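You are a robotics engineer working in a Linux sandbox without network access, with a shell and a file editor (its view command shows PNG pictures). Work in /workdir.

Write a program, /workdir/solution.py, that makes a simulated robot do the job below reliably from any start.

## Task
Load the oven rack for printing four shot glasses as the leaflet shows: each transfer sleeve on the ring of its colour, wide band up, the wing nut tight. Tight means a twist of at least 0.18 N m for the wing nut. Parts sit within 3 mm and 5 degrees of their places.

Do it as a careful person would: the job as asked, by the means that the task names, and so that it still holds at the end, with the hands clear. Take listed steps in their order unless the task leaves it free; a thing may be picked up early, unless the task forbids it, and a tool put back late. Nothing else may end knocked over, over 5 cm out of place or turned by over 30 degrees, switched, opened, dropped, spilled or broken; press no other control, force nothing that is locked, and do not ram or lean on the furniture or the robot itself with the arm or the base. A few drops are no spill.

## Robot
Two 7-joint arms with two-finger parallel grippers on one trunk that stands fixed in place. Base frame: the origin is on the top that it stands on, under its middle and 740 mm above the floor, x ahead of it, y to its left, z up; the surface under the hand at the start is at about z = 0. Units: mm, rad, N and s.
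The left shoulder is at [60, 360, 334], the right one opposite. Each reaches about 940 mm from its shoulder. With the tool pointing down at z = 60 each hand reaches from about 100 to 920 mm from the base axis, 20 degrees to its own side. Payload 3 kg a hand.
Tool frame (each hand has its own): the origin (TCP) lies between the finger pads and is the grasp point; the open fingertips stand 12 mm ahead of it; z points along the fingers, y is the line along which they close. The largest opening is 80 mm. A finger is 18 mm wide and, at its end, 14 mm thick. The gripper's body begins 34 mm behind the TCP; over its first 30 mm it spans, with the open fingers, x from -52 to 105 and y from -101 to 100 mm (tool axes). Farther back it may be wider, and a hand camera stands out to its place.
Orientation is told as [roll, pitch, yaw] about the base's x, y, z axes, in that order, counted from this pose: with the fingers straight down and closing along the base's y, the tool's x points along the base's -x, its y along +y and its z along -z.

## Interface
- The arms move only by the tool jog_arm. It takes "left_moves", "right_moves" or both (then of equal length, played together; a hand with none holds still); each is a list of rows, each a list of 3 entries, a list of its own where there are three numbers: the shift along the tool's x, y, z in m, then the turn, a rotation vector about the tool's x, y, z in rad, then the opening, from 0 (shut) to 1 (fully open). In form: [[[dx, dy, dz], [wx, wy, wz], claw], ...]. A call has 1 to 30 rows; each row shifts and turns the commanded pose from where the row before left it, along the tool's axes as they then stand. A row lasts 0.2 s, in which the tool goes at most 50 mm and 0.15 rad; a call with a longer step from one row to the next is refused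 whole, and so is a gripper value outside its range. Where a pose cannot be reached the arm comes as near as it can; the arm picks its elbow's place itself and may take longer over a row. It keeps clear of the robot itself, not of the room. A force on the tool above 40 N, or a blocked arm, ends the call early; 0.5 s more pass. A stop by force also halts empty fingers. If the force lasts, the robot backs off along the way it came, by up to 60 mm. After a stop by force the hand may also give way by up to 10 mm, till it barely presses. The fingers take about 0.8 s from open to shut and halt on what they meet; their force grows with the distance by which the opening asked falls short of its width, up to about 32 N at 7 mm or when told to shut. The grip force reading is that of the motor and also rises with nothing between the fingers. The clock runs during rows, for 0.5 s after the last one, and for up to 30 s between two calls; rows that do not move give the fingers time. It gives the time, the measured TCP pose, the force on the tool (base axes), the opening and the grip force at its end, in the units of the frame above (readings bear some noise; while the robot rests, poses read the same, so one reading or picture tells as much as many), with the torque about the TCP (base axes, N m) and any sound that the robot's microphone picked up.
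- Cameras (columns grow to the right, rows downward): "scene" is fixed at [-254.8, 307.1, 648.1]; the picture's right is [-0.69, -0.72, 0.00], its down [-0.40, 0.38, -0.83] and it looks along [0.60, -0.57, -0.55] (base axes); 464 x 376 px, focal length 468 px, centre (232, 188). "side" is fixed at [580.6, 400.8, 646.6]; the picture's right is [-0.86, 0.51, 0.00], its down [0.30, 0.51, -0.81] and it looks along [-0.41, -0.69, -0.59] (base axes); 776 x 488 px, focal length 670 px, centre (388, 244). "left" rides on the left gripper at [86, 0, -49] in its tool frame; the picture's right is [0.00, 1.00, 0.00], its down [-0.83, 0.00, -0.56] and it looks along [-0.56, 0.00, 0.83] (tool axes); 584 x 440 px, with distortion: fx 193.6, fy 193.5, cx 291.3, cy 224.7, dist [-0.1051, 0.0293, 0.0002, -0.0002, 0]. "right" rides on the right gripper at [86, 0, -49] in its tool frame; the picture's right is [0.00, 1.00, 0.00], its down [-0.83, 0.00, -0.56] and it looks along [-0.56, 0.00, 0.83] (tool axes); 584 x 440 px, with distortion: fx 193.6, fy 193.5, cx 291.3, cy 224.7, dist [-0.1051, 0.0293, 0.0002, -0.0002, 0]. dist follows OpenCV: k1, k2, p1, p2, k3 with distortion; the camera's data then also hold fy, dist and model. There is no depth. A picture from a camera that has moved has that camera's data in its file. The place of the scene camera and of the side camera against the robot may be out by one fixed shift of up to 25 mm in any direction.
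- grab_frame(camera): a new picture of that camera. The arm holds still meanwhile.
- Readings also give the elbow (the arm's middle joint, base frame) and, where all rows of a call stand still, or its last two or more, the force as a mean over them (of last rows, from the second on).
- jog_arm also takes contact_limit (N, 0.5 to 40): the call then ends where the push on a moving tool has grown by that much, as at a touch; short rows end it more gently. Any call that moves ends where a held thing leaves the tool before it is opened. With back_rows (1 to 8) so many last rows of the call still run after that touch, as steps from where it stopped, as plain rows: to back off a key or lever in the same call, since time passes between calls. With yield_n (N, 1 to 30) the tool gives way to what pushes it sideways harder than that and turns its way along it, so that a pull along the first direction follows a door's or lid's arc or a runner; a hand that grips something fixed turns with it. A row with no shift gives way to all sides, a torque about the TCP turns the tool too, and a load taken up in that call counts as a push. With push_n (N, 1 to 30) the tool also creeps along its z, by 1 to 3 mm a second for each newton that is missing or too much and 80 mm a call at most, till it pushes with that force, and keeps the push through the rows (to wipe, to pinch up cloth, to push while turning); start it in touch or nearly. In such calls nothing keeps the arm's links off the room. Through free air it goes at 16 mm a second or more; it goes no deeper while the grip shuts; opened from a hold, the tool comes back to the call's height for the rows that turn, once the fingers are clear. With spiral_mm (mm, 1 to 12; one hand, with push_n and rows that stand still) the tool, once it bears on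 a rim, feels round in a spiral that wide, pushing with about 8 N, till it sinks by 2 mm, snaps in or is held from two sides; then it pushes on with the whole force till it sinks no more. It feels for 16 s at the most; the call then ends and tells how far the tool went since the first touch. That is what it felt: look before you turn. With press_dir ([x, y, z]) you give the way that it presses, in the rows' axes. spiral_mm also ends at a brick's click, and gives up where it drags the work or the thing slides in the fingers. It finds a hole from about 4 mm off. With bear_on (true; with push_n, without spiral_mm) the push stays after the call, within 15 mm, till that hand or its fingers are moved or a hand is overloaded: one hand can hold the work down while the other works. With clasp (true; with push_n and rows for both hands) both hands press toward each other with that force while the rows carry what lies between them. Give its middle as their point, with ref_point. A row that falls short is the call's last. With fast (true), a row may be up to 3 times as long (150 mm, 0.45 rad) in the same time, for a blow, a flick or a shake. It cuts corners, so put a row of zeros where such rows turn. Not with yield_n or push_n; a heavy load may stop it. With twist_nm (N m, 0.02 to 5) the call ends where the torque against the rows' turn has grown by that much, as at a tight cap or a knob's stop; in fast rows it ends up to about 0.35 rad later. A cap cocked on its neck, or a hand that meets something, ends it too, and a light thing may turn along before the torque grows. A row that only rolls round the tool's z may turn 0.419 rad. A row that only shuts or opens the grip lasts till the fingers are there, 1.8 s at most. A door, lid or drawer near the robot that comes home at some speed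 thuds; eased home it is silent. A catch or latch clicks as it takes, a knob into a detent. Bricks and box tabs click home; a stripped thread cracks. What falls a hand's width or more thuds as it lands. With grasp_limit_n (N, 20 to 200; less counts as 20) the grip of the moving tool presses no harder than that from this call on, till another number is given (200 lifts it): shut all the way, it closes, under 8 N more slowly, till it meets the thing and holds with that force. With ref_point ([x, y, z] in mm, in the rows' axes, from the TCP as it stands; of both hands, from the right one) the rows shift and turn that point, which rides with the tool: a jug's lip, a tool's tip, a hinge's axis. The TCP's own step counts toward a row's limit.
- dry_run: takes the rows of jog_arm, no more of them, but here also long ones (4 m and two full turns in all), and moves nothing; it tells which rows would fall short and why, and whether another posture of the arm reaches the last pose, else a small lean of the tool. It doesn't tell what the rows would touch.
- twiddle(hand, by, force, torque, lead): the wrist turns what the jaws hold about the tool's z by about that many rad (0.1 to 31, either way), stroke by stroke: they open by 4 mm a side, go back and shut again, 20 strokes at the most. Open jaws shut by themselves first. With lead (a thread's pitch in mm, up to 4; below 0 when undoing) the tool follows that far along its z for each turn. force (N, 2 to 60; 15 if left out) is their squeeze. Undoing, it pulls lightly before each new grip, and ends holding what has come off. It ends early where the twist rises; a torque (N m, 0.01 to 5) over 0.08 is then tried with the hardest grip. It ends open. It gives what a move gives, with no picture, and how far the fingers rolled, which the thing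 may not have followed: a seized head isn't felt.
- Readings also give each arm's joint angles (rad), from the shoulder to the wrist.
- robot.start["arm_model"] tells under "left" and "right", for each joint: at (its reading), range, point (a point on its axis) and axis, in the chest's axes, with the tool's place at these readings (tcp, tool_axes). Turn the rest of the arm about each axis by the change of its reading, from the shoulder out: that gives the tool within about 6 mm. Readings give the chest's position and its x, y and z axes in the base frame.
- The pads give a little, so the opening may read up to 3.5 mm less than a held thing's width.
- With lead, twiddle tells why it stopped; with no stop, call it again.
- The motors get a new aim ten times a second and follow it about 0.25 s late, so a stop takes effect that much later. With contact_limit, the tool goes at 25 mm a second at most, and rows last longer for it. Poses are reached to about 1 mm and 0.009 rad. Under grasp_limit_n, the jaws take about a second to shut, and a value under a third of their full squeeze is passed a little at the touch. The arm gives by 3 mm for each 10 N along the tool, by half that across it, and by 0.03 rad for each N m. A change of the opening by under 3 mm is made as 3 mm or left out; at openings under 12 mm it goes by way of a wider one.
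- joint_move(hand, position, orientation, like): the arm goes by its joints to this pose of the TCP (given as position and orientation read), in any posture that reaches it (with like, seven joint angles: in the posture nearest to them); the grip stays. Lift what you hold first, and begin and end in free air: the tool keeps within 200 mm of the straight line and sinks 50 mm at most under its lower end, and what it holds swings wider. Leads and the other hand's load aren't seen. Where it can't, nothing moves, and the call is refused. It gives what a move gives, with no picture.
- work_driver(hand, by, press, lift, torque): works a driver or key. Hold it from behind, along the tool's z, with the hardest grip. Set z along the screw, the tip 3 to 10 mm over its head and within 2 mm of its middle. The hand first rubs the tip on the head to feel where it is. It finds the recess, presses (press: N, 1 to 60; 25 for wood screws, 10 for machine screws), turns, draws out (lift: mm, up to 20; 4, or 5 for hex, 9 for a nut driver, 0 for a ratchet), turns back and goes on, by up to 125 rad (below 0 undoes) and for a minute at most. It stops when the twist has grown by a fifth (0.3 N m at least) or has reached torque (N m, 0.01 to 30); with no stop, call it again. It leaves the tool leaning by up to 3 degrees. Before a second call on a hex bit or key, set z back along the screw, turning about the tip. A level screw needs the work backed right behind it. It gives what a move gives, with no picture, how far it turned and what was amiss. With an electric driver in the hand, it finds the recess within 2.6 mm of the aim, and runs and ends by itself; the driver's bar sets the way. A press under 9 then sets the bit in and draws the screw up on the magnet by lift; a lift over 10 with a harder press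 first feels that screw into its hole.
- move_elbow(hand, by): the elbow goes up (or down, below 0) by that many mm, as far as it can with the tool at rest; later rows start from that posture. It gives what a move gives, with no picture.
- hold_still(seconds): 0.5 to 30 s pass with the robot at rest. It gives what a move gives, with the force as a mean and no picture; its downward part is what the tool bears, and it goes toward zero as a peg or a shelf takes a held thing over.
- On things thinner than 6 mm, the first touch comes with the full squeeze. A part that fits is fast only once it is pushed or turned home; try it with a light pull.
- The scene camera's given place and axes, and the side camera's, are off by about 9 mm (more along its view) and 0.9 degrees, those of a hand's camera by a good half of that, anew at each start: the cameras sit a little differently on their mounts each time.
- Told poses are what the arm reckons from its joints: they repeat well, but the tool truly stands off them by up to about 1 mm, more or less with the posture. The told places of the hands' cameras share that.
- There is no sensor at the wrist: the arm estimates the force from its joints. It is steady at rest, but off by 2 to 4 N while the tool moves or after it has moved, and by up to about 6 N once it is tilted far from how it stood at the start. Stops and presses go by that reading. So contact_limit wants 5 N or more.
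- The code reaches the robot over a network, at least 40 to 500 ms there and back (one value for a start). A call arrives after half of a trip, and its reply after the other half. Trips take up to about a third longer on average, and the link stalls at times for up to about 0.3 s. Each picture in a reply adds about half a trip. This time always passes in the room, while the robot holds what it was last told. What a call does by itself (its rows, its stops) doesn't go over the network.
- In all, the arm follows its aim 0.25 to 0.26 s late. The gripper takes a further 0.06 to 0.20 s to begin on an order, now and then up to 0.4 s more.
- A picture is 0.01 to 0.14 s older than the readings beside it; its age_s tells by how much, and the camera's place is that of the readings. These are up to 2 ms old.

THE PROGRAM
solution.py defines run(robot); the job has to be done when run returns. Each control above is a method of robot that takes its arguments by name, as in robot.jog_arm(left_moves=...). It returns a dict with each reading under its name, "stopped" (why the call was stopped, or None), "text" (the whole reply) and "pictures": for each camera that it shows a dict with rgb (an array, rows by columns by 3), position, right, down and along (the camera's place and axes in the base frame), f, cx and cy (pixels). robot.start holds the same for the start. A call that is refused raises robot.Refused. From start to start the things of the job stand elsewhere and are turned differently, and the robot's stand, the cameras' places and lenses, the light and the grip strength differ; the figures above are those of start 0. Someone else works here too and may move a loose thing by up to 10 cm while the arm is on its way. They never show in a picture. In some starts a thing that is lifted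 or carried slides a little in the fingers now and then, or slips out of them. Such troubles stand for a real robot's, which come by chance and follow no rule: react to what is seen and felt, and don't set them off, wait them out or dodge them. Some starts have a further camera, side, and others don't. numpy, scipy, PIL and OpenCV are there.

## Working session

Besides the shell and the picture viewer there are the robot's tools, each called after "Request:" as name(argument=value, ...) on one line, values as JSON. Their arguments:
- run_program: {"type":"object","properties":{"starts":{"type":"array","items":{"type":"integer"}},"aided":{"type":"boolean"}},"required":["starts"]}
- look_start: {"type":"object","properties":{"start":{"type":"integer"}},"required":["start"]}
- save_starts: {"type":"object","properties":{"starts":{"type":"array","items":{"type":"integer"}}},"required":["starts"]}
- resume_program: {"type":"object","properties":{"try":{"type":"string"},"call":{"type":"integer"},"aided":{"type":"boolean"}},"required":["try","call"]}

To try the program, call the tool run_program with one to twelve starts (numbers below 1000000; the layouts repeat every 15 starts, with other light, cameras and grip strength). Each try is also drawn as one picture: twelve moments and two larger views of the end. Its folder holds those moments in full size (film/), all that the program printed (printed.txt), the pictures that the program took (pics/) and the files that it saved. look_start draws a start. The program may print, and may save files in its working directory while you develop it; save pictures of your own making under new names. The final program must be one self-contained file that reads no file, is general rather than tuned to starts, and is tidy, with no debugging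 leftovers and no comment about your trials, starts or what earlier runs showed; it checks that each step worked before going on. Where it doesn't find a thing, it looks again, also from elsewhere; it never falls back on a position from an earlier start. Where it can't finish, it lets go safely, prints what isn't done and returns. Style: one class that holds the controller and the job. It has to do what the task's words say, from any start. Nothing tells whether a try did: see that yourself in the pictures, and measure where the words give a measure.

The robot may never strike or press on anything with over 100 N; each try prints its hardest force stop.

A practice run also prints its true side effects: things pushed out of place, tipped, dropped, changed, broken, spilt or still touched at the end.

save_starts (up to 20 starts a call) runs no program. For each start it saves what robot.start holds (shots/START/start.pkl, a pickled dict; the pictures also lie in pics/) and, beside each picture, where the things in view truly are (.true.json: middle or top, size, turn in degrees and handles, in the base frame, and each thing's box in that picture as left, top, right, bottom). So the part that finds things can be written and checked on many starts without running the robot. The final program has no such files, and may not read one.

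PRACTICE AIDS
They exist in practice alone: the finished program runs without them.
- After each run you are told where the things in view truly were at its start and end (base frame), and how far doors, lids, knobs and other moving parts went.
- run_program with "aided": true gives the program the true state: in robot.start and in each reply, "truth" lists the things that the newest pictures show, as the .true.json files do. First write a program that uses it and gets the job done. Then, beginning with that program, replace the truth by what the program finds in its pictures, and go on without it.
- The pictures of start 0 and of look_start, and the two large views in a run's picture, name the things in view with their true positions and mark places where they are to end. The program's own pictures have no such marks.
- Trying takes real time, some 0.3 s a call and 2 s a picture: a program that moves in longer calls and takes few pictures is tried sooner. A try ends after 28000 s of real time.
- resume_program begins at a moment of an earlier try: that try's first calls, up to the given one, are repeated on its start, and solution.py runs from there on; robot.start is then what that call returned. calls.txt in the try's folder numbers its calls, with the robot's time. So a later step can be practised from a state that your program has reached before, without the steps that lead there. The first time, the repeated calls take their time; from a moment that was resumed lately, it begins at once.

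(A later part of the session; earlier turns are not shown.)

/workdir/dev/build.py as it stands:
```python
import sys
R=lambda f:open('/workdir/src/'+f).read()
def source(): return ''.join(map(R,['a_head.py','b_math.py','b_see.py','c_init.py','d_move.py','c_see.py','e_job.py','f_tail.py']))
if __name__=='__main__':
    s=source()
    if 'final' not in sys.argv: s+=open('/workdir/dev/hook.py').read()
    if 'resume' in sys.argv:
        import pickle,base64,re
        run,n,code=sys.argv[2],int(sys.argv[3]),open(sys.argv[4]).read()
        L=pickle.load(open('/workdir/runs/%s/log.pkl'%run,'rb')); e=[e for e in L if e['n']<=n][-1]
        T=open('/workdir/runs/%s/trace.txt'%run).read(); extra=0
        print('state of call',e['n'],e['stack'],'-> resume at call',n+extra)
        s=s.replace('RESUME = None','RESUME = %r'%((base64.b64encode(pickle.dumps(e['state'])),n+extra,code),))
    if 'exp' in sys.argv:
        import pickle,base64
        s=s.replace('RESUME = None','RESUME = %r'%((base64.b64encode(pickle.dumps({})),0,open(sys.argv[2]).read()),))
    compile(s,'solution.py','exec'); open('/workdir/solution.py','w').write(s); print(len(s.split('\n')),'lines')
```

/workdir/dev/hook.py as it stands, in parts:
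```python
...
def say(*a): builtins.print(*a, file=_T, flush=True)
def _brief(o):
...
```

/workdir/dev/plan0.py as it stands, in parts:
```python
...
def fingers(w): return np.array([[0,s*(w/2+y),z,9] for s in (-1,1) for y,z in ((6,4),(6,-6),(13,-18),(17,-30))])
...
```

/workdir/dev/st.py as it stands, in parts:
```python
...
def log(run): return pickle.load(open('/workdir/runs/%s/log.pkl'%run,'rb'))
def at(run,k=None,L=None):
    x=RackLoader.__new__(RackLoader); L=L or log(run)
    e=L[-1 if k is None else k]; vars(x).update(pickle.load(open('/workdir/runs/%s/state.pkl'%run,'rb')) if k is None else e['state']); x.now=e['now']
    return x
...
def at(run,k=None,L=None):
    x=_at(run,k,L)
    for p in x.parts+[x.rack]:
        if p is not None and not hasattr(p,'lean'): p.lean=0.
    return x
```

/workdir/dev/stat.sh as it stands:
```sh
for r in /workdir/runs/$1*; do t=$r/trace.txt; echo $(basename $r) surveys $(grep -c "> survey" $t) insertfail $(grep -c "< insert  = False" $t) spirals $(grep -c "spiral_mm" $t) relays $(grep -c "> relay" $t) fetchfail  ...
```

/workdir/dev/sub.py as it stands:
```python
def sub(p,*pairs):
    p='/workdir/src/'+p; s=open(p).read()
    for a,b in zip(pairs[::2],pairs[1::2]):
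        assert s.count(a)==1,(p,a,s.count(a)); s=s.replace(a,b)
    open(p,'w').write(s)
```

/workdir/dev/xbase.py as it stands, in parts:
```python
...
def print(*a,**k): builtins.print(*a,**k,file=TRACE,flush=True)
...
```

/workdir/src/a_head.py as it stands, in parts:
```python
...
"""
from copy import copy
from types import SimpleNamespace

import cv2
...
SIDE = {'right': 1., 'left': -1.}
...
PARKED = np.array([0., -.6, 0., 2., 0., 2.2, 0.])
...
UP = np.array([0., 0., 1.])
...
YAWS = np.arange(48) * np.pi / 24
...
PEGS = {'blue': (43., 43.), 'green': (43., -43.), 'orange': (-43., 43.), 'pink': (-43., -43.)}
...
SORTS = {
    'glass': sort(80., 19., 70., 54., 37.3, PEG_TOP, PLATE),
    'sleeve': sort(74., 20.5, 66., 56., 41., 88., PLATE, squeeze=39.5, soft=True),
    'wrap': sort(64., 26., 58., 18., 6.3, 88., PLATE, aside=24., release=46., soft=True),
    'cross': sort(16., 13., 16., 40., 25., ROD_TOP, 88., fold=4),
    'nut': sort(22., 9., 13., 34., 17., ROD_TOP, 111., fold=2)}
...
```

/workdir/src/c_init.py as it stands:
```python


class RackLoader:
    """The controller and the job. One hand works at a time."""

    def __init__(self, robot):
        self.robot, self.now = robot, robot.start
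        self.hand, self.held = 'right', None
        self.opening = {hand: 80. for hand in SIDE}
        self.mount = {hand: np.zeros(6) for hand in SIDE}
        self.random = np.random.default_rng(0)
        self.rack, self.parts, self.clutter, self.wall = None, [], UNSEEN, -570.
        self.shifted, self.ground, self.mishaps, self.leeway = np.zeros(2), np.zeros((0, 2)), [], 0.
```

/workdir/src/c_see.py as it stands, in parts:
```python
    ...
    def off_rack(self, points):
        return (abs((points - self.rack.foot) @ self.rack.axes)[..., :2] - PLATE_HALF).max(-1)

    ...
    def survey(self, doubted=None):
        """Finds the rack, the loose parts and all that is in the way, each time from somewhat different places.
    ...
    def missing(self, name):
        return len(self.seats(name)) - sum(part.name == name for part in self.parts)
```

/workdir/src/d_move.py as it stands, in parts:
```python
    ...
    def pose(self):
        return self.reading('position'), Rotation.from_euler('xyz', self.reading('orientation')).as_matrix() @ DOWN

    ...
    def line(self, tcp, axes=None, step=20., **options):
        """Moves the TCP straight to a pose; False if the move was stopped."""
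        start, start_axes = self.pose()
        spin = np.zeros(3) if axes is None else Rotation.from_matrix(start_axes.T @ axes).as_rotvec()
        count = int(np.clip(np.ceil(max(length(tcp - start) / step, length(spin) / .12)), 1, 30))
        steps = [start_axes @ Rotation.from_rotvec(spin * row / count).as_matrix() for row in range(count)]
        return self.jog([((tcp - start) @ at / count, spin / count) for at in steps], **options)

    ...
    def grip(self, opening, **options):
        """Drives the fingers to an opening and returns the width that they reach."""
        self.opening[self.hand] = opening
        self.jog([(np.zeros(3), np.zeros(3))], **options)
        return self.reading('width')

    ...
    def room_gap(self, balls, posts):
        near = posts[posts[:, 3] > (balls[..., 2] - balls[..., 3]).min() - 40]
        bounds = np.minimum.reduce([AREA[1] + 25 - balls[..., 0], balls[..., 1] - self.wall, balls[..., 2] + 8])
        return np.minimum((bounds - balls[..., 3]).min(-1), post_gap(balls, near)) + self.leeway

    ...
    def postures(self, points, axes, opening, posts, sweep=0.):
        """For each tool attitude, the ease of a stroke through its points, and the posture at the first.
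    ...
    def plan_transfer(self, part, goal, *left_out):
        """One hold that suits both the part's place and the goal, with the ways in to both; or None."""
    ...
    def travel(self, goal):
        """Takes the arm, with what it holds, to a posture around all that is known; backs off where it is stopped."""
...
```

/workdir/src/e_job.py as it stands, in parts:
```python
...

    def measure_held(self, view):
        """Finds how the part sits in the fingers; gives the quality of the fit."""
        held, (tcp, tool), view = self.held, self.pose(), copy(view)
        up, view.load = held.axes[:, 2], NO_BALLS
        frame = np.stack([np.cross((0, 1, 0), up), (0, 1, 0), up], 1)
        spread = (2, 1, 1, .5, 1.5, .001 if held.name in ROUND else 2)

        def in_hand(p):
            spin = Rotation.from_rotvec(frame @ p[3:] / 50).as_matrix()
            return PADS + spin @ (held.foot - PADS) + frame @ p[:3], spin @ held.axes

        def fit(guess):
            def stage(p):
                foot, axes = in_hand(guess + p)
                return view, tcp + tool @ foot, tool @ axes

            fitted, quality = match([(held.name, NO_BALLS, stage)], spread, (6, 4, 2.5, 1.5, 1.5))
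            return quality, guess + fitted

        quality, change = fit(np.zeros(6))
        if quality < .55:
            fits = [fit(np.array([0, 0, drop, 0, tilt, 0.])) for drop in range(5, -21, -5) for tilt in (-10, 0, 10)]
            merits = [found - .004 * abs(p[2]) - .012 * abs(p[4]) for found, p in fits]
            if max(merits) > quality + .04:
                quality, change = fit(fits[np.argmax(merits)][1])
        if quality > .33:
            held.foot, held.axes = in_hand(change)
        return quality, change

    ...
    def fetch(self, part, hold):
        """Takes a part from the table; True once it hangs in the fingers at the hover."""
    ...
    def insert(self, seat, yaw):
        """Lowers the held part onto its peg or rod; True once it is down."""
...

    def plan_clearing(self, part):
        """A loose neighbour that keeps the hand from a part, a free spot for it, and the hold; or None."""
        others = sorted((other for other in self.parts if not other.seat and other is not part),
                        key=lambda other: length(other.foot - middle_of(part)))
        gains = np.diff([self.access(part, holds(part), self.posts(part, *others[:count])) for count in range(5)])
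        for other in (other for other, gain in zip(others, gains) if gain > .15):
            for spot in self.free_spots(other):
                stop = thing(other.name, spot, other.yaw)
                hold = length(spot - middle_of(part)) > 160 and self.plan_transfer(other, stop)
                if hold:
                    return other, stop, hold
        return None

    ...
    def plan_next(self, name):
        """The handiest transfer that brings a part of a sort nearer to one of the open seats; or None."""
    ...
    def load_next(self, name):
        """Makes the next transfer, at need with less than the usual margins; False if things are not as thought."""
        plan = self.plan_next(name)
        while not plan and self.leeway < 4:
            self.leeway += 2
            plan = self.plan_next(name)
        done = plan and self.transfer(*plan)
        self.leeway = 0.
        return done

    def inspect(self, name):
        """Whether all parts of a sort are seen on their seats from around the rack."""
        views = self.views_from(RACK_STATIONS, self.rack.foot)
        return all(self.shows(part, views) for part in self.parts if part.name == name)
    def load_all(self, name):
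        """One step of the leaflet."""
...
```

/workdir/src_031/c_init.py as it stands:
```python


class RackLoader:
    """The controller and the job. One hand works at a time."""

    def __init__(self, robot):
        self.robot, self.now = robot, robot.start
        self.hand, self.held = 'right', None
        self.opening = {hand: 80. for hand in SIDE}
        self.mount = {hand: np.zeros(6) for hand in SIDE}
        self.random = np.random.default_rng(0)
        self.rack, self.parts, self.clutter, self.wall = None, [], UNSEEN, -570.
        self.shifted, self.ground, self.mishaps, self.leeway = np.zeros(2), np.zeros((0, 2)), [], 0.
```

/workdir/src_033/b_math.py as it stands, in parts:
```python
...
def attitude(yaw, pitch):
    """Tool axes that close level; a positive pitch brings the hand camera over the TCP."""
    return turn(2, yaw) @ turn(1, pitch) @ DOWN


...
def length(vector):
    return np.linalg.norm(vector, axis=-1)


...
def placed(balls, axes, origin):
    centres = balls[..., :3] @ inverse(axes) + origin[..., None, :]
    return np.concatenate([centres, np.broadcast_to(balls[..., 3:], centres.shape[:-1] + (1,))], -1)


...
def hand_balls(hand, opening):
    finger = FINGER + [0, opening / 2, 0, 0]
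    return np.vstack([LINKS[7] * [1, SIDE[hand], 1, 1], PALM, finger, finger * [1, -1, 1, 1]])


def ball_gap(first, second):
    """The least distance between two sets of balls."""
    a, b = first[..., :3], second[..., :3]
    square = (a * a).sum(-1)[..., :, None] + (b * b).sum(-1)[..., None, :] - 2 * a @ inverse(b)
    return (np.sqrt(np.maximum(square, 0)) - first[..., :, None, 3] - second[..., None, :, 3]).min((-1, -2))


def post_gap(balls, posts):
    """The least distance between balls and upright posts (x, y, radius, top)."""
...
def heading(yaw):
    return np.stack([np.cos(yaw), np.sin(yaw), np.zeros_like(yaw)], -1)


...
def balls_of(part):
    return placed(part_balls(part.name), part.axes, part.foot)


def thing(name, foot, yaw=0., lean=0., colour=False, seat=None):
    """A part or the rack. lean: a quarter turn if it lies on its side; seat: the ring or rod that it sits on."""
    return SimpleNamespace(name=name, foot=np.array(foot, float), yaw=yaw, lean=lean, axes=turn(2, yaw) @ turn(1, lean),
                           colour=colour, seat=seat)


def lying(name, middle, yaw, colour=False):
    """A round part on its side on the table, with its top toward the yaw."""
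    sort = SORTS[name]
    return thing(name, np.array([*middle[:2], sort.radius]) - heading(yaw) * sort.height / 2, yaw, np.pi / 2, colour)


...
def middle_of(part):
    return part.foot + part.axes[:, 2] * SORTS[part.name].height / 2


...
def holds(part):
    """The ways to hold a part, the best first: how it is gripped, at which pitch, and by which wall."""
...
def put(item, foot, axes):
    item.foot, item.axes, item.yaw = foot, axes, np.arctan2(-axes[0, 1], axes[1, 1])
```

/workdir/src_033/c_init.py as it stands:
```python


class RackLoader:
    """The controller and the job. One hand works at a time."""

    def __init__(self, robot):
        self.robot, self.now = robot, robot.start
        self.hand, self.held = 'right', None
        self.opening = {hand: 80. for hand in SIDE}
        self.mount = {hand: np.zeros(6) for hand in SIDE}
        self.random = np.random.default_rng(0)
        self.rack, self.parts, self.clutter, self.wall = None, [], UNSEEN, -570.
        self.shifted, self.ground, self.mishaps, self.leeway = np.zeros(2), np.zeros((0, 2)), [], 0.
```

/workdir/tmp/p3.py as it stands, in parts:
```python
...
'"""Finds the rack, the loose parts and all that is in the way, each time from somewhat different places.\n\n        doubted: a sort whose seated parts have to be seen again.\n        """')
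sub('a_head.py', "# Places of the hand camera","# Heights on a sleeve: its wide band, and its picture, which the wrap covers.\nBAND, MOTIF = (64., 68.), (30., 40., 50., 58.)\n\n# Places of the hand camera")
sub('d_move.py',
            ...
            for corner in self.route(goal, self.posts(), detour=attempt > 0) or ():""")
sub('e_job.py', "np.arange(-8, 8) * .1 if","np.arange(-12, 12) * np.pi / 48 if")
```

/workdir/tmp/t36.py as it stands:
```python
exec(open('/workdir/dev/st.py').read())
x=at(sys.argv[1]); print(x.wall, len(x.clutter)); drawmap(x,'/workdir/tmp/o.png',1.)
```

```bash
cd /workdir; cat > tmp/t42.py <<'EOF'
exec(open('/workdir/dev/st.py').read())
# offline: parts dropped on their side near where they stood; can the planner get them to the seat?
name=sys.argv[1]
for run in sys.argv[2:]:
    L=log(run); rng=np.random.default_rng(int(run.split('start')[1])); last=None
    for k,e in enumerate(L):
        if e['stack'][-2:]!=['fetch','measure_held'][:0]+e['stack'][-2:] or 'fetch' not in e['stack'] or e['state']['held'] is None: continue
        if e['state']['held'].name!=name: continue
        x=at(run,k,L); x.robot=None; tcp=x.pose()[0]; colour=name=='sleeve' and min(set(PEGS)-{p.colour for p in x.parts}); x.held=None
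        x.parts=[copy(p) for p in x.parts]
        for tries in range(50):
            yaw=rng.uniform(0,2*np.pi); mid=tcp*(1,1,0)+heading(yaw+rng.normal(0,.4))*rng.uniform(30,70)
            p=lying(name,mid,yaw+np.pi*rng.integers(2),colour)
            posts=x.posts()
            if post_gap(balls_of(p),posts)>1 and (balls_of(p)[:,1]>x.wall+20).all() and x.off_rack(mid)>20 and length(balls_of(p)[:,:2]-(73,-360)).min()>85: break
        else: continue
        x.parts.append(p); steps=[]; t=time.time(); ok=False
        for step in range(6):
            x.leeway=0; plan=None
            while not plan and x.leeway<=4:
                others=[q for q in x.parts if q.name==name and q is not p and not q.seat]
                for q in others: q.name='glass' if name!='glass' else 'sleeve'
                plan=x.plan_next(name)
                for q in others: q.name=name
                x.leeway+=2*(not plan)
            if not plan: break
            part,goal,hold=plan; steps.append('%s%s%s%.1f'%('self' if part is p else 'other','-seat' if goal.seat else '-lay' if goal.lean else '-stand','+'*int(x.leeway//2),hold.ease))
            put(part,goal.foot,goal.axes); part.lean,part.seat=goal.lean,goal.seat
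            if part is p and (goal.seat or not goal.lean): ok=True; break
        print(run,k,mid[:2].round(),int(np.degrees(yaw)),'wall',x.wall,'OK' if ok else 'FAIL',steps,'%.0fs'%(time.time()-t),flush=True)
EOF
(timeout 560 python tmp/t42.py glass 034_start57 034_start58 034_start59 034_start60 034_start61 034_start62 035_start69 035_start70 > tmp/a.txt 2>&1 &) ; timeout 560 python tmp/t42.py glass 034_start63 034_start64 034_start65 034_start66 034_start67 034_start68 035_start71 > tmp/b.txt 2>&1; sleep 15; cat tmp/a.txt tmp/b.txt | cut -c1-170
```

```text
034_start57 13 [ 451. -470.] 246 wall -680.5 OK ['self-stand0.3'] 20s
034_start57 21 [ 394. -537.] 261 wall -680.5 OK ['self-lay0.6', 'self-stand0.3'] 51s
034_start57 27 [ 297. -521.] 197 wall -680.5 OK ['other-stand1.4', 'self-lay0.5', 'self-seat0.5'] 51s
034_start57 33 [ 301. -521.] 351 wall -680.5 OK ['other-stand1.3', 'self-lay0.3', 'self-seat0.6'] 30s
034_start58 13 [ 403. -491.] 111 wall -691.0 OK ['other-stand1.4', 'self-lay0.2', 'self-lay0.4', 'self-stand0.4'] 98s
034_start58 19 [ 453. -465.] 304 wall -691.0 OK ['self-lay0.3', 'self-stand0.6'] 62s
034_start58 27 [ 383. -495.] 49 wall -691.0 OK ['self-stand0.6'] 24s
034_start58 35 [ 226. -517.] 162 wall -691.0 OK ['self-lay++0.1', 'self-stand0.4'] 46s
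034_start59 13 [ 451. -495.] 211 wall -682.0 OK ['self-lay1.1', 'self-seat0.3'] 29s
034_start59 20 [ 377. -542.] 254 wall -682.0 OK ['self-lay0.6', 'self-stand0.1'] 53s
034_start59 27 [ 381. -523.] 340 wall -682.0 OK ['self-lay0.3', 'self-seat1.0'] 32s
034_start59 46 [ 131. -489.] 147 wall -691.0 FAIL [] 2s
034_start60 14 [ 420. -296.] 116 wall -589.0 OK ['self-lay0.1', 'self-seat0.3'] 40s
034_start60 22 [ 450. -381.] 310 wall -589.0 OK ['self-seat0.6'] 1s
034_start60 28 [ 374. -403.] 356 wall -589.0 OK ['other-stand1.4', 'self-seat0.8'] 3s
034_start60 36 [ 276. -412.] 7 wall -589.0 FAIL [] 3s
034_start63 13 [ 406. -346.] 120 wall -689.5 OK ['other-stand1.3', 'other-stand0.0', 'self-lay0.1', 'self-stand0.8'] 115s
034_start63 21 [ 449. -480.] 280 wall -689.5 FAIL [] 3s
034_start63 29 [ 445. -442.] 9 wall -689.5 OK ['other-stand1.3', 'self-lay0.2', 'self-seat1.1'] 89s
034_start63 36 [  74. -536.] 175 wall -689.5 OK ['self-lay++0.1', 'self-lay0.9', 'self-seat0.6'] 190s
034_start64 13 [ 421. -497.] 339 wall -680.5 OK ['other-stand0.6', 'self-lay1.2', 'self-seat0.2'] 98s
034_start64 19 [ 412. -408.] 225 wall -680.5 OK ['self-stand0.6'] 25s
034_start64 26 [ 256. -521.] 200 wall -680.5 FAIL [] 3s
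034_start64 33 [ 216. -515.] 345 wall -680.5 OK ['other-stand1.3', 'self-lay0.2', 'self-seat0.4'] 31s
```

```bash
cd /workdir; cp -r src src_035; cat > tmp/p4.py <<'EOF'
import sys; sys.path.insert(0,'/workdir/dev')
from sub import sub
sub('e_job.py',
'''    def plan_clearing(self, part):
''','''    def plan_nudge(self, part, posts):
        """The way to push a part that lies on its side to where it can be taken, with the shut fingers."""
        best, sort = SimpleNamespace(ease=0.), SORTS[part.name]
        for distance, quarter in product((30, 55, 85), range(4)) if part.lean else ():
            push = heading(part.yaw + quarter * np.pi / 2)
            beds = [lying(part.name, middle_of(part) + share * distance * push, part.yaw) for share in (.4, .7, 1)]
            if min(self.room_gap(balls_of(bed), posts) for bed in beds) < self.leeway + 2:
                continue
            access = self.access(beds[-1], holds(part), posts)
            for pitch in np.radians([0, 25, 45]) if access > best.ease else ():
                behind = middle_of(part) * (1, 1, 0) - (17 + (sort.radius if quarter % 2 else sort.height / 2)) * push + 22 * UP
                points = behind + np.outer([0, 0, distance + 5, distance + 5], push) + np.outer([140, 0, 0, 110], UP)
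                axes = attitude(YAWS, pitch)
                ease, q = self.postures(np.tile(points, (len(YAWS), 1, 1)), axes, 0, posts)
                ease = np.minimum(ease, access) * (ball_gap(placed(hand_balls(self.hand, 0), axes, behind), balls_of(part)) > 2)
                if ease.max() > best.ease:
                    best = SimpleNamespace(ease=ease.max(), q=q[ease.argmax()], axes=axes[ease.argmax()], points=points)
        return best

    def nudge(self, part):
        way = self.plan_nudge(part, self.posts(part))
        if way.ease > 0 and self.travel(way.q):
            self.grip(0)
            if self.line(way.points[1], way.axes, contact_limit=7):
                self.line(way.points[2], way.axes, contact_limit=7)
            self.line(self.pose()[0] + 110 * UP)

    def plan_clearing(self, part):
''',
"""        gains = np.diff([self.access(part, holds(part), self.posts(part, *others[:count])) for count in range(5)])
""","""        rooms = [self.posts(part, *others[:count]) for count in range(5)]
        gains = np.diff([self.access(part, holds(part), posts) or self.plan_nudge(part, posts).ease for posts in rooms])
""",
"""        self.leeway = 0.
        return done
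""","""        self.leeway = 0.
        for part in self.parts:
            if part.name == name and not plan:
                self.nudge(part)
        return done
""")
sub('a_head.py',"from copy import copy\n","from copy import copy\nfrom itertools import product\n")
EOF
python tmp/p4.py
python - <<'EOF'
s=open('/workdir/tmp/t42.py').read()
s=s.replace("""            if not plan: break
""","""            if not plan:
                x.leeway=0; w=x.plan_nudge(p,x.posts(p))
                if w.ease<=0: break
                d=w.points[2]-w.points[1]; d*=1-5/length(d); put(p,p.foot+d,p.axes); steps.append('nudge%s%.1f'%(d[:2].round(),w.ease)); continue
""")
s=s.replace("        x.parts.append(p); steps=[]","        if ONLY and (run,k) not in ONLY: continue\n        x.parts.append(p); steps=[]")
s=s.replace("name=sys.argv[1]\n","name=sys.argv[1]\nimport os; ONLY=eval(os.environ.get('ONLY','0'))\n")
open('/workdir/tmp/t42.py','w').write(s)
EOF
export ONLY="[('034_start59',46),('034_start60',36),('034_start63',21),('034_start64',26)]"
(timeout 560 python tmp/t42.py glass 034_start59 034_start60 > tmp/a.txt 2>&1 &) ; timeout 560 python tmp/t42.py glass 034_start63 034_start64 > tmp/b.txt 2>&1; sleep 30; cat tmp/a.txt tmp/b.txt | cut -c1-200
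```

```text
034_start59 46 [ 131. -489.] 147 wall -691.0 FAIL [] 26s
034_start60 36 [ 276. -412.] 7 wall -589.0 OK ['other-stand1.3', 'nudge[  4. -30.]0.2', 'self-lay0.2', 'self-seat0.6'] 77s
034_start63 21 [ 449. -480.] 280 wall -689.5 OK ['other-stand1.3', 'other-stand1.3', 'nudge[-16.  84.]1.3', 'self-lay0.2', 'self-stand0.5'] 128s
034_start64 26 [ 256. -521.] 200 wall -680.5 OK ['other-stand1.3', 'nudge[ 10. -28.]0.2', 'self-stand0.1'] 42s
```

```bash
cd /workdir; cat > tmp/t43.py <<'EOF'
exec(open('/workdir/dev/st.py').read())
x=at('035_start76'); x.robot=None; p=next(q for q in x.parts if q.lean); t=time.time()
plan=x.plan_next('glass'); print(plan and (plan[0].name,plan[0].foot,plan[1].foot),time.time()-t)
if plan: put(plan[0],plan[1].foot,plan[1].axes); print(x.plan_next('glass'))
w=x.plan_nudge(p,x.posts(p)); print(w,time.time()-t)
EOF
python tmp/t43.py; cat > tmp/exp_nudge.py <<'EOF'
for hand in SIDE:
    x.hand = hand
    x.line(np.array([*x.pose()[0][:2], max(x.pose()[0][2], 380)]))
x.travel(PARKED); x.hand = 'right'; x.survey()
try:
  for name, tilt in (('glass', 38), ('sleeve', 42)):
    part = min((p for p in x.parts if p.name == name), key=lambda p: length(p.foot[:2] - (350, -400)))
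    stop = thing(name, part.foot, 0.)
    hold = x.plan_transfer(part, stop)
    if hold and x.fetch(part, hold):
        axes = attitude(hold.pick.yaw, hold.pitch - np.radians(tilt))
        x.line(part.foot + (hold.sort.hold + 45) * UP + 25 * heading(hold.pick.yaw), axes, contact_limit=8)
        x.grip(hold.sort.opening + 8); x.held = None
        x.line(x.pose()[0] + 90 * UP)
    x.survey()
    for again in range(2):
      for p in x.parts:
        if p.lean:
            w = x.plan_nudge(p, x.posts(p)); say('STEP before', _brief(p), middle_of(p), w.ease, w.ease and w.points[2] - w.points[1])
            x.nudge(p); x.survey(); say('STEP after', [(_brief(p), middle_of(p)) for p in x.parts if p.lean], x.missing(name)); break
    x.load_all(name); say('STEP done', name)
except Unfinished as e: say('STEP UNFINISHED', e)
EOF
python dev/build.py exp tmp/exp_nudge.py
```

```text
None 6.726076602935791
namespace(ease=0.0) 7.479122161865234
1602 lines
```

```bash
cd /workdir; cat > tmp/t43.py <<'EOF'
exec(open('/workdir/dev/st.py').read())
x=at('035_start76'); x.robot=None; part=p=next(q for q in x.parts if q.lean); t=time.time()
x.parts=[q for q in x.parts if length(q.foot[:2]-(108,-588))>10]; posts=x.posts(p); sort=SORTS['glass']
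for distance, quarter in product((30, 55, 85), range(4)):
    push = heading(part.yaw + quarter * np.pi / 2)
    beds = [lying(part.name, middle_of(part) + share * distance * push, part.yaw) for share in (.4, .7, 1)]
    o=[]
    for pitch in np.radians([0, 25, 45, 60,-25]):
        behind = middle_of(part) * (1, 1, 0) - (17 + (sort.radius if quarter % 2 else sort.height / 2)) * push + 22 * UP
        points = behind + np.outer([0, 0, distance + 5, distance + 5], push) + np.outer([140, 0, 0, 110], UP)
        axes = attitude(YAWS, pitch)
        ease, q = x.postures(np.tile(points, (len(YAWS), 1, 1)), axes, 0, posts)
        g=ball_gap(placed(hand_balls(x.hand, 0), axes, behind), balls_of(part))
        o.append((round(ease.max(),2),round((ease*(g>2)).max(),2),round(g[ease.argmax()],1)))
    print(distance,push[:2],round(min(x.room_gap(balls_of(bed), posts) for bed in beds),1),round(x.access(beds[-1], holds(part), posts),2),np.array(o).tolist())
EOF
python tmp/t43.py
```

```text
30 [-0.92 -0.4 ] 8.0 0.0 [[-1.0, -0.0, -3.4], [0.31, -0.0, -6.2], [-1.0, -0.0, -6.5], [-1.0, -0.0, -6.4], [-1.0, -0.0, -2.7]]
30 [ 0.4  -0.92] 8.0 0.0 [[-1.0, -0.0, 1.6], [-1.0, -0.0, -1.1], [-0.06, -0.0, -6.2], [-0.36, -0.0, -11.6], [-1.0, -0.0, 2.1]]
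30 [0.92 0.4 ] 8.0 0.0 [[-1.0, -0.0, 4.1], [-0.72, -0.0, -0.3], [0.26, -0.0, -5.9], [0.48, 0.0, -12.0], [-0.42, -0.0, -1.1]]
30 [-0.4   0.92] 8.0 0.0 [[-1.0, -0.0, 2.3], [-0.43, -0.0, 2.8], [0.26, 0.0, 0.4], [0.02, -0.0, 0.5], [-0.45, -0.0, 2.8]]
55 [-0.92 -0.4 ] 8.0 0.0 [[-1.0, -0.0, -3.4], [0.2, -0.0, -5.8], [-1.0, -0.0, -6.5], [-1.0, -0.0, -6.4], [-1.0, -0.0, -2.7]]
55 [ 0.4  -0.92] 8.0 0.12 [[-1.0, -0.0, 1.6], [-1.0, -0.0, -1.1], [-0.47, -0.0, -6.2], [-1.0, -0.0, -11.0], [-1.0, -0.0, 2.1]]
55 [0.92 0.4 ] 8.0 0.0 [[-1.0, -0.0, 4.1], [-0.72, -0.0, -0.3], [0.26, -0.0, -5.9], [-0.08, -0.0, -12.0], [-1.0, -0.0, 1.8]]
55 [-0.4   0.92] 8.0 0.0 [[-1.0, -0.0, 2.3], [-1.0, -0.0, 1.2], [-0.04, -0.0, 0.5], [-0.11, -0.0, 0.5], [-1.0, -0.0, -1.4]]
85 [-0.92 -0.4 ] 8.0 0.0 [[-1.0, -0.0, -3.4], [-0.24, -0.0, -5.8], [-1.0, -0.0, -6.5], [-1.0, -0.0, -6.4], [-1.0, -0.0, -2.7]]
85 [ 0.4  -0.92] 8.0 0.2 [[-1.0, -0.0, 1.6], [-1.0, -0.0, -1.1], [-1.0, -0.0, -4.4], [-1.0, -0.0, -11.0], [-1.0, -0.0, 2.1]]
85 [0.92 0.4 ] -5.0 0.0 [[-1.0, -0.0, 4.1], [-0.4, -0.0, -1.1], [-0.47, -0.0, -5.8], [-1.0, -0.0, -10.5], [-1.0, -0.0, 1.8]]
85 [-0.4   0.92] 8.0 0.0 [[-1.0, -0.0, 2.3], [-1.0, -0.0, 1.2], [-1.0, -0.0, 0.8], [-1.0, -0.0, 0.9], [-1.0, -0.0, -1.4]]
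```

```bash
cd /workdir; cat > tmp/p5.py <<'EOF'
import sys; sys.path.insert(0,'/workdir/dev')
from sub import sub
sub('e_job.py',
"""            for pitch in np.radians([0, 25, 45]) if access > best.ease else ():
                behind = middle_of(part) * (1, 1, 0) - (17 + (sort.radius if quarter % 2 else sort.height / 2)) * push + 22 * UP
                points = behind + np.outer([0, 0, distance + 5, distance + 5], push) + np.outer([140, 0, 0, 110], UP)
""","""            edge = middle_of(part) * (1, 1, 0) - (sort.radius if quarter % 2 else sort.height / 2) * push + 22 * UP
            for pitch in np.radians([0, 25, 42, 58]) if access > best.ease else ():
                behind, ahead = edge - (19 + 14 * pitch) * push, edge + (distance - 12) * push
                points = np.array([behind + 140 * UP, behind, ahead, ahead + 110 * UP])
""")
EOF
python tmp/p5.py; python dev/build.py exp tmp/exp_nudge.py
```

```text
1603 lines
```

Request:
run_program(starts=[0,5,8,12], aided=true)

```text
start 0: the program ran to its end; ended at 1753 s after 843 calls; force stops 8, the hardest at 40 N; side effects: none; picture: runs/036_start0/film.png
truly, at the start (base frame, mm): oven rack middle [234.0, -286.0, 59.0], turned -90.0 degrees; white shot glass middle [179.0, -428.0, 40.0], turned -70.0 degrees; sunrise transfer sleeve middle [370.0, -455.0, 37.0], turned -89.0 degrees; silicone wrap middle [223.0, -147.0, 32.0], turned -76.0 degrees; white shot glass middle [292.0, -414.0, 40.0], turned -76.0 degrees; flower transfer sleeve middle [160.0, -494.0, 37.0], turned -84.0 degrees; silicone wrap middle [106.0, -93.0, 32.0], turned -85.0 degrees; white shot glass middle [446.0, -367.0, 40.0], turned -96.0 degrees; mountain transfer sleeve middle [464.0, -524.0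, 37.0], turned -86.0 degrees; silicone wrap middle [299.0, -148.0, 32.0], turned -80.0 degrees; white shot glass middle [371.0, -392.0, 40.0], turned -81.0 degrees; wave transfer sleeve middle [302.0, -522.0, 37.0], turned -15.0 degrees; silicone wrap middle [275.0, -54.0, 32.0], turned -96.0 degrees; hold-down cross middle [456.0, -108.0, 8.0], turned -102.0 degrees; wing nut middle [369.0, -242.0, 11.0], turned -18.0 degrees; shipping label middle [412.0, 35.0, 75.0], turned -90.0 degrees
truly, at the end (base frame, mm): oven rack middle [254.0, -266.0, 59.0], turned -92.0 degrees; white shot glass middle [295.0, -311.0, 48.0], turned -20.0 degrees; sunrise transfer sleeve middle [213.0, -221.0, 45.0], turned -74.0 degrees; silicone wrap middle [223.0, -147.0, 32.0], turned -76.0 degrees; white shot glass middle [213.0, -221.0, 48.0], turned -26.0 degrees; flower transfer sleeve middle [209.0, -308.0, 45.0], turned -132.0 degrees; silicone wrap middle [106.0, -93.0, 32.0], turned -85.0 degrees; white shot glass middle [209.0, -308.0, 48.0], turned 157.0 degrees; mountain transfer sleeve middle [295.0, -312.0, 45.0], turned -141.0 degrees; silicone wrap middle [299.0, -148.0, 32.0], turned -80.0 degrees; white shot glass middle [299.0, -225.0, 48.0], turned -24.0 degrees; wave transfer sleeve middle [284.0, -533.0, 21.0], turned -53.0 degrees; silicone wrap middle [275.0, -54.0, 32.0], turned -96.0 degrees; hold-down cross middle [456.0, -108.0, 8.0], turned -102.0 degrees; wing nut middle [369.0, -242.0, 11.0], turned -18.0 degrees; leaflet middle [635.0, -269.0, 139.0], turned -88.0 degrees

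start 5: the program ran to its end; ended at 1317 s after 650 calls; force stops 0; side effects: none; picture: runs/036_start5/film.png
truly, at the start (base frame, mm): oven rack middle [245.0, -390.0, 59.0], turned -93.0 degrees; sunrise transfer sleeve middle [363.0, -638.0, 37.0], turned -83.0 degrees; silicone wrap middle [220.0, -243.0, 32.0], turned -114.0 degrees; white shot glass middle [290.0, -532.0, 40.0], turned -94.0 degrees; silicone wrap middle [169.0, -147.0, 32.0], turned -106.0 degrees; white shot glass middle [403.0, -463.0, 40.0], turned -78.0 degrees; mountain transfer sleeve middle [448.0, -568.0, 37.0], turned -65.0 degrees; silicone wrap middle [313.0, -253.0, 32.0], turned -97.0 degrees; white shot glass middle [377.0, -529.0, 40.0], turned -105.0 degrees; wave transfer sleeve middle [279.0, -599.0, 37.0], turned -47.0 degrees; silicone wrap middle [298.0, -154.0, 32.0], turned -82.0 degrees; hold-down cross middle [425.0, -210.0, 8.0], turned -84.0 degrees; wing nut middle [459.0, -346.0, 11.0], turned -53.0 degrees; shipping label middle [412.0, -65.0, 75.0], turned -90.0 degrees; leaflet middle [608.0, -396.0, 139.0], turned -93.0 degrees; label feeder middle [438.0, -65.0, 38.0], turned -90.0 degrees
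truly, at the end (base frame, mm): oven rack middle [280.0, -373.0, 59.0], turned -93.0 degrees; white shot glass middle [325.0, -333.0, 48.0], turned -115.0 degrees; sunrise transfer sleeve middle [240.0, -327.0, 45.0], turned -101.0 degrees; silicone wrap middle [220.0, -243.0, 32.0], turned -114.0 degrees; white shot glass middle [234.0, -413.0, 48.0], turned -172.0 degrees; flower transfer sleeve middle [234.0, -413.0, 45.0], turned -173.0 degrees; silicone wrap middle [169.0, -147.0, 32.0], turned -106.0 degrees; white shot glass middle [321.0, -419.0, 48.0], turned 85.0 degrees; mountain transfer sleeve middle [321.0, -418.0, 45.0], turned 38.0 degrees; silicone wrap middle [313.0, -253.0, 32.0], turned -97.0 degrees; white shot glass middle [240.0, -327.0, 48.0], turned -108.0 degrees; wave transfer sleeve middle [325.0, -332.0, 45.0], turned -103.0 degrees; silicone wrap middle [298.0, -154.0, 32.0], turned -82.0 degrees; hold-down cross middle [425.0, -210.0, 8.0], turned -84.0 degrees; wing nut middle [459.0, -346.0, 11.0], turned -53.0 degrees; shipping label middle [412.0, -65.0, 75.0], turned -90.0 degrees

start 8: the program ran to its end; ended at 1169 s after 573 calls; force stops 0; side effects: none; picture: runs/036_start8/film.png
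truly, at the start (base frame, mm): oven rack middle [238.0, -386.0, 59.0], turned -93.0 degrees; white shot glass middle [198.0, -528.0, 40.0], turned -104.0 degrees; sunrise transfer sleeve middle [295.0, -527.0, 37.0], turned -104.0 degrees; silicone wrap middle [226.0, -246.0, 32.0], turned -90.0 degrees; white shot glass middle [395.0, -438.0, 40.0], turned -116.0 degrees; silicone wrap middle [157.0, -185.0, 32.0], turned -89.0 degrees; white shot glass middle [475.0, -437.0, 40.0], turned -97.0 degrees; mountain transfer sleeve middle [501.0, -580.0, 37.0], turned -60.0 degrees; silicone wrap middle [306.0, -248.0, 32.0], turned -88.0 degrees; white shot glass middle [421.0, -504.0, 40.0], turned -109.0 degrees; wave transfer sleeve middle [330.0, -629.0, 37.0], turned -44.0 degrees; silicone wrap middle [259.0, -149.0, 32.0], turned -111.0 degrees; hold-down cross middle [437.0, -218.0, 8.0], turned -89.0 degrees; wing nut middle [412.0, -336.0, 11.0], turned -12.0 degrees; shipping label middle [412.0, -65.0, 75.0], turned -90.0 degrees; label feeder middle [438.0, -65.0, 38.0], turned -90.0 degrees
truly, at the end (base frame, mm): oven rack middle [274.0, -370.0, 59.0], turned -92.0 degrees; white shot glass middle [316.0, -414.0, 48.0], turned -128.0 degrees; sunrise transfer sleeve middle [232.0, -326.0, 45.0], turned -85.0 degrees; silicone wrap middle [226.0, -246.0, 32.0], turned -90.0 degrees; white shot glass middle [319.0, -329.0, 48.0], turned 145.0 degrees; flower transfer sleeve middle [230.0, -412.0, 45.0], turned -95.0 degrees; silicone wrap middle [157.0, -185.0, 32.0], turned -89.0 degrees; white shot glass middle [232.0, -326.0, 48.0], turned -174.0 degrees; mountain transfer sleeve middle [315.0, -415.0, 45.0], turned 133.0 degrees; silicone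 wrap middle [306.0, -248.0, 32.0], turned -88.0 degrees; white shot glass middle [229.0, -411.0, 48.0], turned 129.0 degrees; wave transfer sleeve middle [318.0, -330.0, 45.0], turned -100.0 degrees; silicone wrap middle [259.0, -149.0, 32.0], turned -111.0 degrees; hold-down cross middle [437.0, -218.0, 8.0], turned -89.0 degrees; wing nut middle [412.0, -336.0, 11.0], turned -12.0 degrees; shipping label middle [412.0, -65.0, 75.0], turned -90.0 degrees

start 12: the program ran to its end; ended at 1142 s after 508 calls; force stops 0; side effects: none; picture: runs/036_start12/film.png
truly, at the start (base frame, mm): oven rack middle [259.0, -403.0, 59.0], turned -93.0 degrees; white shot glass middle [229.0, -533.0, 40.0], turned -92.0 degrees; sunrise transfer sleeve middle [364.0, -609.0, 37.0], turned -84.0 degrees; silicone wrap middle [218.0, -250.0, 32.0], turned -88.0 degrees; white shot glass middle [292.0, -534.0, 40.0], turned -89.0 degrees; silicone wrap middle [134.0, -160.0, 32.0], turned -78.0 degrees; white shot glass middle [443.0, -446.0, 40.0], turned -108.0 degrees; mountain transfer sleeve middle [457.0, -539.0, 37.0], turned -23.0 degrees; silicone wrap middle [321.0, -257.0, 32.0], turned -96.0 degrees; white shot glass middle [367.0, -528.0, 40.0], turned -90.0 degrees; wave transfer sleeve middle [288.0, -595.0, 37.0], turned 6.0 degrees; silicone wrap middle [280.0, -151.0, 32.0], turned -72.0 degrees; hold-down cross middle [429.0, -213.0, 8.0], turned -80.0 degrees; wing nut middle [429.0, -312.0, 11.0], turned -17.0 degrees; leaflet middle [658.0, 175.0, 139.0], turned -90.0 degrees; shipping label middle [412.0, -65.0, 75.0], turned -90.0 degrees
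truly, at the end (base frame, mm): oven rack middle [284.0, -391.0, 59.0], turned -93.0 degrees; white shot glass middle [239.0, -432.0, 48.0], turned -132.0 degrees; sunrise transfer sleeve middle [364.0, -609.0, 37.0], turned -84.0 degrees; silicone wrap middle [218.0, -250.0, 32.0], turned -88.0 degrees; white shot glass middle [274.0, -481.0, 26.0], turned -141.0 degrees; flower transfer sleeve middle [120.0, -576.0, 37.0], turned -43.0 degrees; silicone wrap middle [134.0, -160.0, 32.0], turned -78.0 degrees; white shot glass middle [330.0, -350.0, 48.0], turned 151.0 degrees; mountain transfer sleeve middle [457.0, -539.0, 37.0], turned -23.0 degrees; silicone wrap middle [321.0, -257.0, 32.0], turned -96.0 degrees; white shot glass middle [244.0, -346.0, 48.0], turned -84.0 degrees; wave transfer sleeve middle [288.0, -595.0, 37.0], turned 6.0 degrees; silicone wrap middle [280.0, -151.0, 32.0], turned -72.0 degrees; hold-down cross middle [429.0, -213.0, 8.0], turned -80.0 degrees; wing nut middle [429.0, -312.0, 11.0], turned -17.0 degrees; shipping label middle [412.0, -65.0, 75.0], turned -90.0 degrees
truly, parts that move: brown carton back bottom flap turns from 90 (shut) to 0 (open) degrees: 0 at the start, 0 to 0 on the way, 0 at the end; brown carton back wall turns from 90 (shut) to 0 (open) degrees: 178 at the start, 178 to 178 on the way, 178 at the end
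```

```bash
cd /workdir; for r in runs/036*; do echo $r; grep "STEP\|TRUTH.*tilt [1-9][0-9]\|Traceback\|END" $r/trace.txt | cut -c1-200; done; bash dev/stat.sh 036
```

```text
runs/036_start0
        TRUTH white shot glass [383.0, -370.0, 19.0] yaw -30.0 tilt 90 [-8.0, 46.0]
STEP before <glass [ 403.48 -335.44   19.  ] y239 tilt90.0> [ 383.13 -369.87   19.  ] 0.2818853951451398 [-24.05 -40.69   0.  ]
        TRUTH white shot glass [368.0, -389.0, 19.0] yaw -26.0 tilt 90 [-8.0, 46.0]
STEP after [('<glass [ 384.87 -353.05   19.  ] y244 tilt90.0>', array([ 367.4 , -389.03,   19.  ]))] 0
STEP before <glass [ 384.87 -353.05   19.  ] y244 tilt90.0> [ 367.4  -389.03   19.  ] 0.0 0.0
STEP after [('<glass [ 384.88 -353.     19.  ] y244 tilt90.0>', array([ 367.42, -388.99,   19.  ]))] 0
        TRUTH white shot glass [384.0, -354.0, 166.0] yaw -25.0 tilt 90 [139.0, 192.0]
STEP done glass
        TRUTH wave transfer sleeve [303.0, -513.0, 21.0] yaw -38.0 tilt 90 [-8.0, 49.0]
STEP before <sleeve:blue [ 324.68 -484.66   20.5 ] y232 tilt90.0> [ 301.99 -513.88   20.5 ] 1.0 [-26.44 -34.05   0.  ]
        TRUTH wave transfer sleeve [284.0, -533.0, 21.0] yaw -53.0 tilt 90 [-8.0, 49.0]
STEP after [('<sleeve:blue [ 312.81 -511.29   20.5 ] y217 tilt90.0>', array([ 283.36, -533.69,   20.5 ]))] 0
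STEP before <sleeve:blue [ 312.81 -511.29   20.5 ] y217 tilt90.0> [ 283.36 -533.69   20.5 ] 0.0 0.0
STEP after [('<sleeve:blue [ 312.82 -511.16   20.5 ] y217 tilt90.0>', array([ 283.33, -533.51,   20.5 ]))] 0
STEP UNFINISHED a sleeve would not go on the rack
END real 2135 s, robot 1753 s, 843 calls, 312 pics
runs/036_start12
        TRUTH white shot glass [446.0, -426.0, 19.0] yaw 173.0 tilt 90 [-3.0, 41.0]
STEP before <glass [ 451.29 -385.87   19.  ] y263 tilt90.0> [ 446.17 -425.55   19.  ] 1.3522883061867794 [ 5.52 42.75  0.  ]
        TRUTH white shot glass [460.0, -393.0, 19.0] yaw 166.0 tilt 90 [-3.0, 41.0]
STEP after [('<glass [ 468.55 -353.34   19.  ] y256 tilt90.0>', array([ 459.15, -392.22,   19.  ]))] 0
STEP before <glass [ 468.55 -353.34   19.  ] y256 tilt90.0> [ 459.15 -392.22   19.  ] 1.3547757307261887 [-35.96   8.69   0.  ]
        TRUTH white shot glass [428.0, -391.0, 19.0] yaw 1.0 tilt 90 [-3.0, 41.0]
STEP after [('<glass [ 426.67 -350.64   19.  ] y271 tilt90.0>', array([ 427.26, -390.64,   19.  ]))] 0
        TRUTH white shot glass [274.0, -481.0, 26.0] yaw -140.0 tilt 88 [1.0, 51.0]
        TRUTH white shot glass [428.0, -431.0, 166.0] yaw -1.0 tilt 90 [143.0, 188.0]
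STEP UNFINISHED a glass is not to be seen
END real 1351 s, robot 1142 s, 508 calls, 208 pics
runs/036_start5
        TRUTH white shot glass [462.0, -466.0, 19.0] yaw -110.0 tilt 90 [-7.0, 45.0]
STEP before <glass [ 422.97 -451.97   19.  ] y340 tilt90.0> [ 460.53 -465.75   19.  ] 0.0 0.0
STEP after [('<glass [ 423.68 -451.59   19.  ] y340 tilt90.0>', array([ 461.24, -465.35,   19.  ]))] 0
STEP before <glass [ 423.68 -451.59   19.  ] y340 tilt90.0> [ 461.24 -465.35   19.  ] 0.0 0.0
STEP after [('<glass [ 423.47 -452.08   19.  ] y340 tilt90.0>', array([ 461.03, -465.84,   19.  ]))] 0
        TRUTH white shot glass [422.0, -452.0, 164.0] yaw -110.0 tilt 90 [138.0, 190.0]
        TRUTH white shot glass [481.0, -435.0, 165.0] yaw 60.0 tilt 91 [138.0, 191.0]
        TRUTH white shot glass [449.0, -410.0, 19.0] yaw 59.0 tilt 90 [-8.0, 46.0]
        TRUTH white shot glass [411.0, -394.0, 164.0] yaw 60.0 tilt 89 [136.0, 191.0]
STEP done glass
        TRUTH mountain transfer sleeve [438.0, -555.0, 21.0] yaw -143.0 tilt 90 [-4.0, 45.0]
STEP before <sleeve:green [ 416.12 -526.34   20.5 ] y307 tilt90.0> [ 438.37 -555.9    20.5 ] 0.848043017603726 [-29.56 -22.25   0.  ]
        TRUTH mountain transfer sleeve [410.0, -572.0, 21.0] yaw -153.0 tilt 90 [-4.0, 45.0]
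STEP after [('<sleeve:green [ 393.46 -540.45   20.5 ] y297 tilt90.0>', array([ 410.06, -573.51,   20.5 ]))] 0
STEP before <sleeve:green [ 393.46 -540.45   20.5 ] y297 tilt90.0> [ 410.06 -573.51   20.5 ] 1.132041527145877 [38.52 19.35  0.  ]
        TRUTH mountain transfer sleeve [450.0, -551.0, 21.0] yaw -151.0 tilt 90 [-4.0, 45.0]
STEP after [('<sleeve:green [ 432.69 -519.51   20.5 ] y299 tilt90.0>', array([ 450.82, -551.77,   20.5 ]))] 0
        TRUTH mountain transfer sleeve [432.0, -518.0, 166.0] yaw -151.0 tilt 91 [141.0, 191.0]
        TRUTH mountain transfer sleeve [236.0, -520.0, 163.0] yaw -151.0 tilt 95 [135.0, 190.0]
        TRUTH mountain transfer sleeve [432.0, -517.0, 163.0] yaw -152.0 tilt 95 [136.0, 191.0]
        TRUTH mountain transfer sleeve [431.0, -516.0, 164.0] yaw -150.0 tilt 90 [139.0, 188.0]
        TRUTH mountain transfer sleeve [415.0, -565.0, 165.0] yaw -60.0 tilt 89 [140.0, 190.0]
        TRUTH mountain transfer sleeve [416.0, -564.0, 21.0] yaw -60.0 tilt 90 [-4.0, 45.0]
        TRUTH mountain transfer sleeve [383.0, -583.0, 166.0] yaw -59.0 tilt 90 [142.0, 191.0]
STEP done sleeve
END real 1481 s, robot 1317 s, 645 calls, 224 pics
runs/036_start8
        TRUTH white shot glass [404.0, -421.0, 19.0] yaw -30.0 tilt 90 [-1.0, 40.0]
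STEP before <glass [ 424.62 -387.02   19.  ] y240 tilt90.0> [ 404.89 -421.81   19.  ] 0.10746659748998039 [21.27 37.5   0.  ]
        TRUTH white shot glass [416.0, -388.0, 19.0] yaw -23.0 tilt 90 [-4.0, 41.0]
STEP after [('<glass [ 431.26 -351.03   19.  ] y248 tilt90.0>', array([ 416.01, -388.01,   19.  ]))] 0
STEP before <glass [ 431.26 -351.03   19.  ] y248 tilt90.0> [ 416.01 -388.01   19.  ] 0.0 0.0
STEP after [('<glass [ 431.67 -351.63   19.  ] y248 tilt90.0>', array([ 416.36, -388.59,   19.  ]))] 0
        TRUTH white shot glass [431.0, -352.0, 164.0] yaw -24.0 tilt 90 [142.0, 187.0]
STEP done glass
        TRUTH sunrise transfer sleeve [308.0, -515.0, 21.0] yaw -62.0 tilt 90 [-8.0, 49.0]
STEP before <sleeve:orange [ 340.67 -497.86   20.5 ] y208 tilt90.0> [ 308.09 -515.39   20.5 ] 1.0667067780078303 [86.4  46.48  0.  ]
STEP after [('<sleeve:orange [ 340.71 -498.01   20.5 ] y208 tilt90.0>', array([ 308.15, -515.58,   20.5 ]))] 0
STEP before <sleeve:orange [ 340.71 -498.01   20.5 ] y208 tilt90.0> [ 308.15 -515.58   20.5 ] 1.0591774694661285 [86.34 46.59  0.  ]
STEP after [('<sleeve:orange [ 341.46 -497.46   20.5 ] y208 tilt90.0>', array([ 308.88, -514.98,   20.5 ]))] 0
        TRUTH sunrise transfer sleeve [380.0, -477.0, 165.0] yaw -62.0 tilt 90 [136.0, 194.0]
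STEP done sleeve
END real 1205 s, robot 1169 s, 570 calls, 202 pics
036_start0 surveys 13 insertfail 0 spirals 0 relays 19 fetchfail 7 delivfail 0 stands 2 left 0 leant 0 blocked 0 fallen 12 tracebacks 0
036_start12 surveys 10 insertfail 0 spirals 0 relays 0 fetchfail 1 delivfail 0 stands 0 left 1 leant 0 blocked 0 fallen 9 tracebacks 0
036_start5 surveys 8 insertfail 0 spirals 0 relays 4 fetchfail 1 delivfail 1 stands 5 left 1 leant 0 blocked 0 fallen 7 tracebacks 0
036_start8 surveys 7 insertfail 0 spirals 0 relays 1 fetchfail 0 delivfail 0 stands 1 left 0 leant 0 blocked 0 fallen 6 tracebacks 0
```

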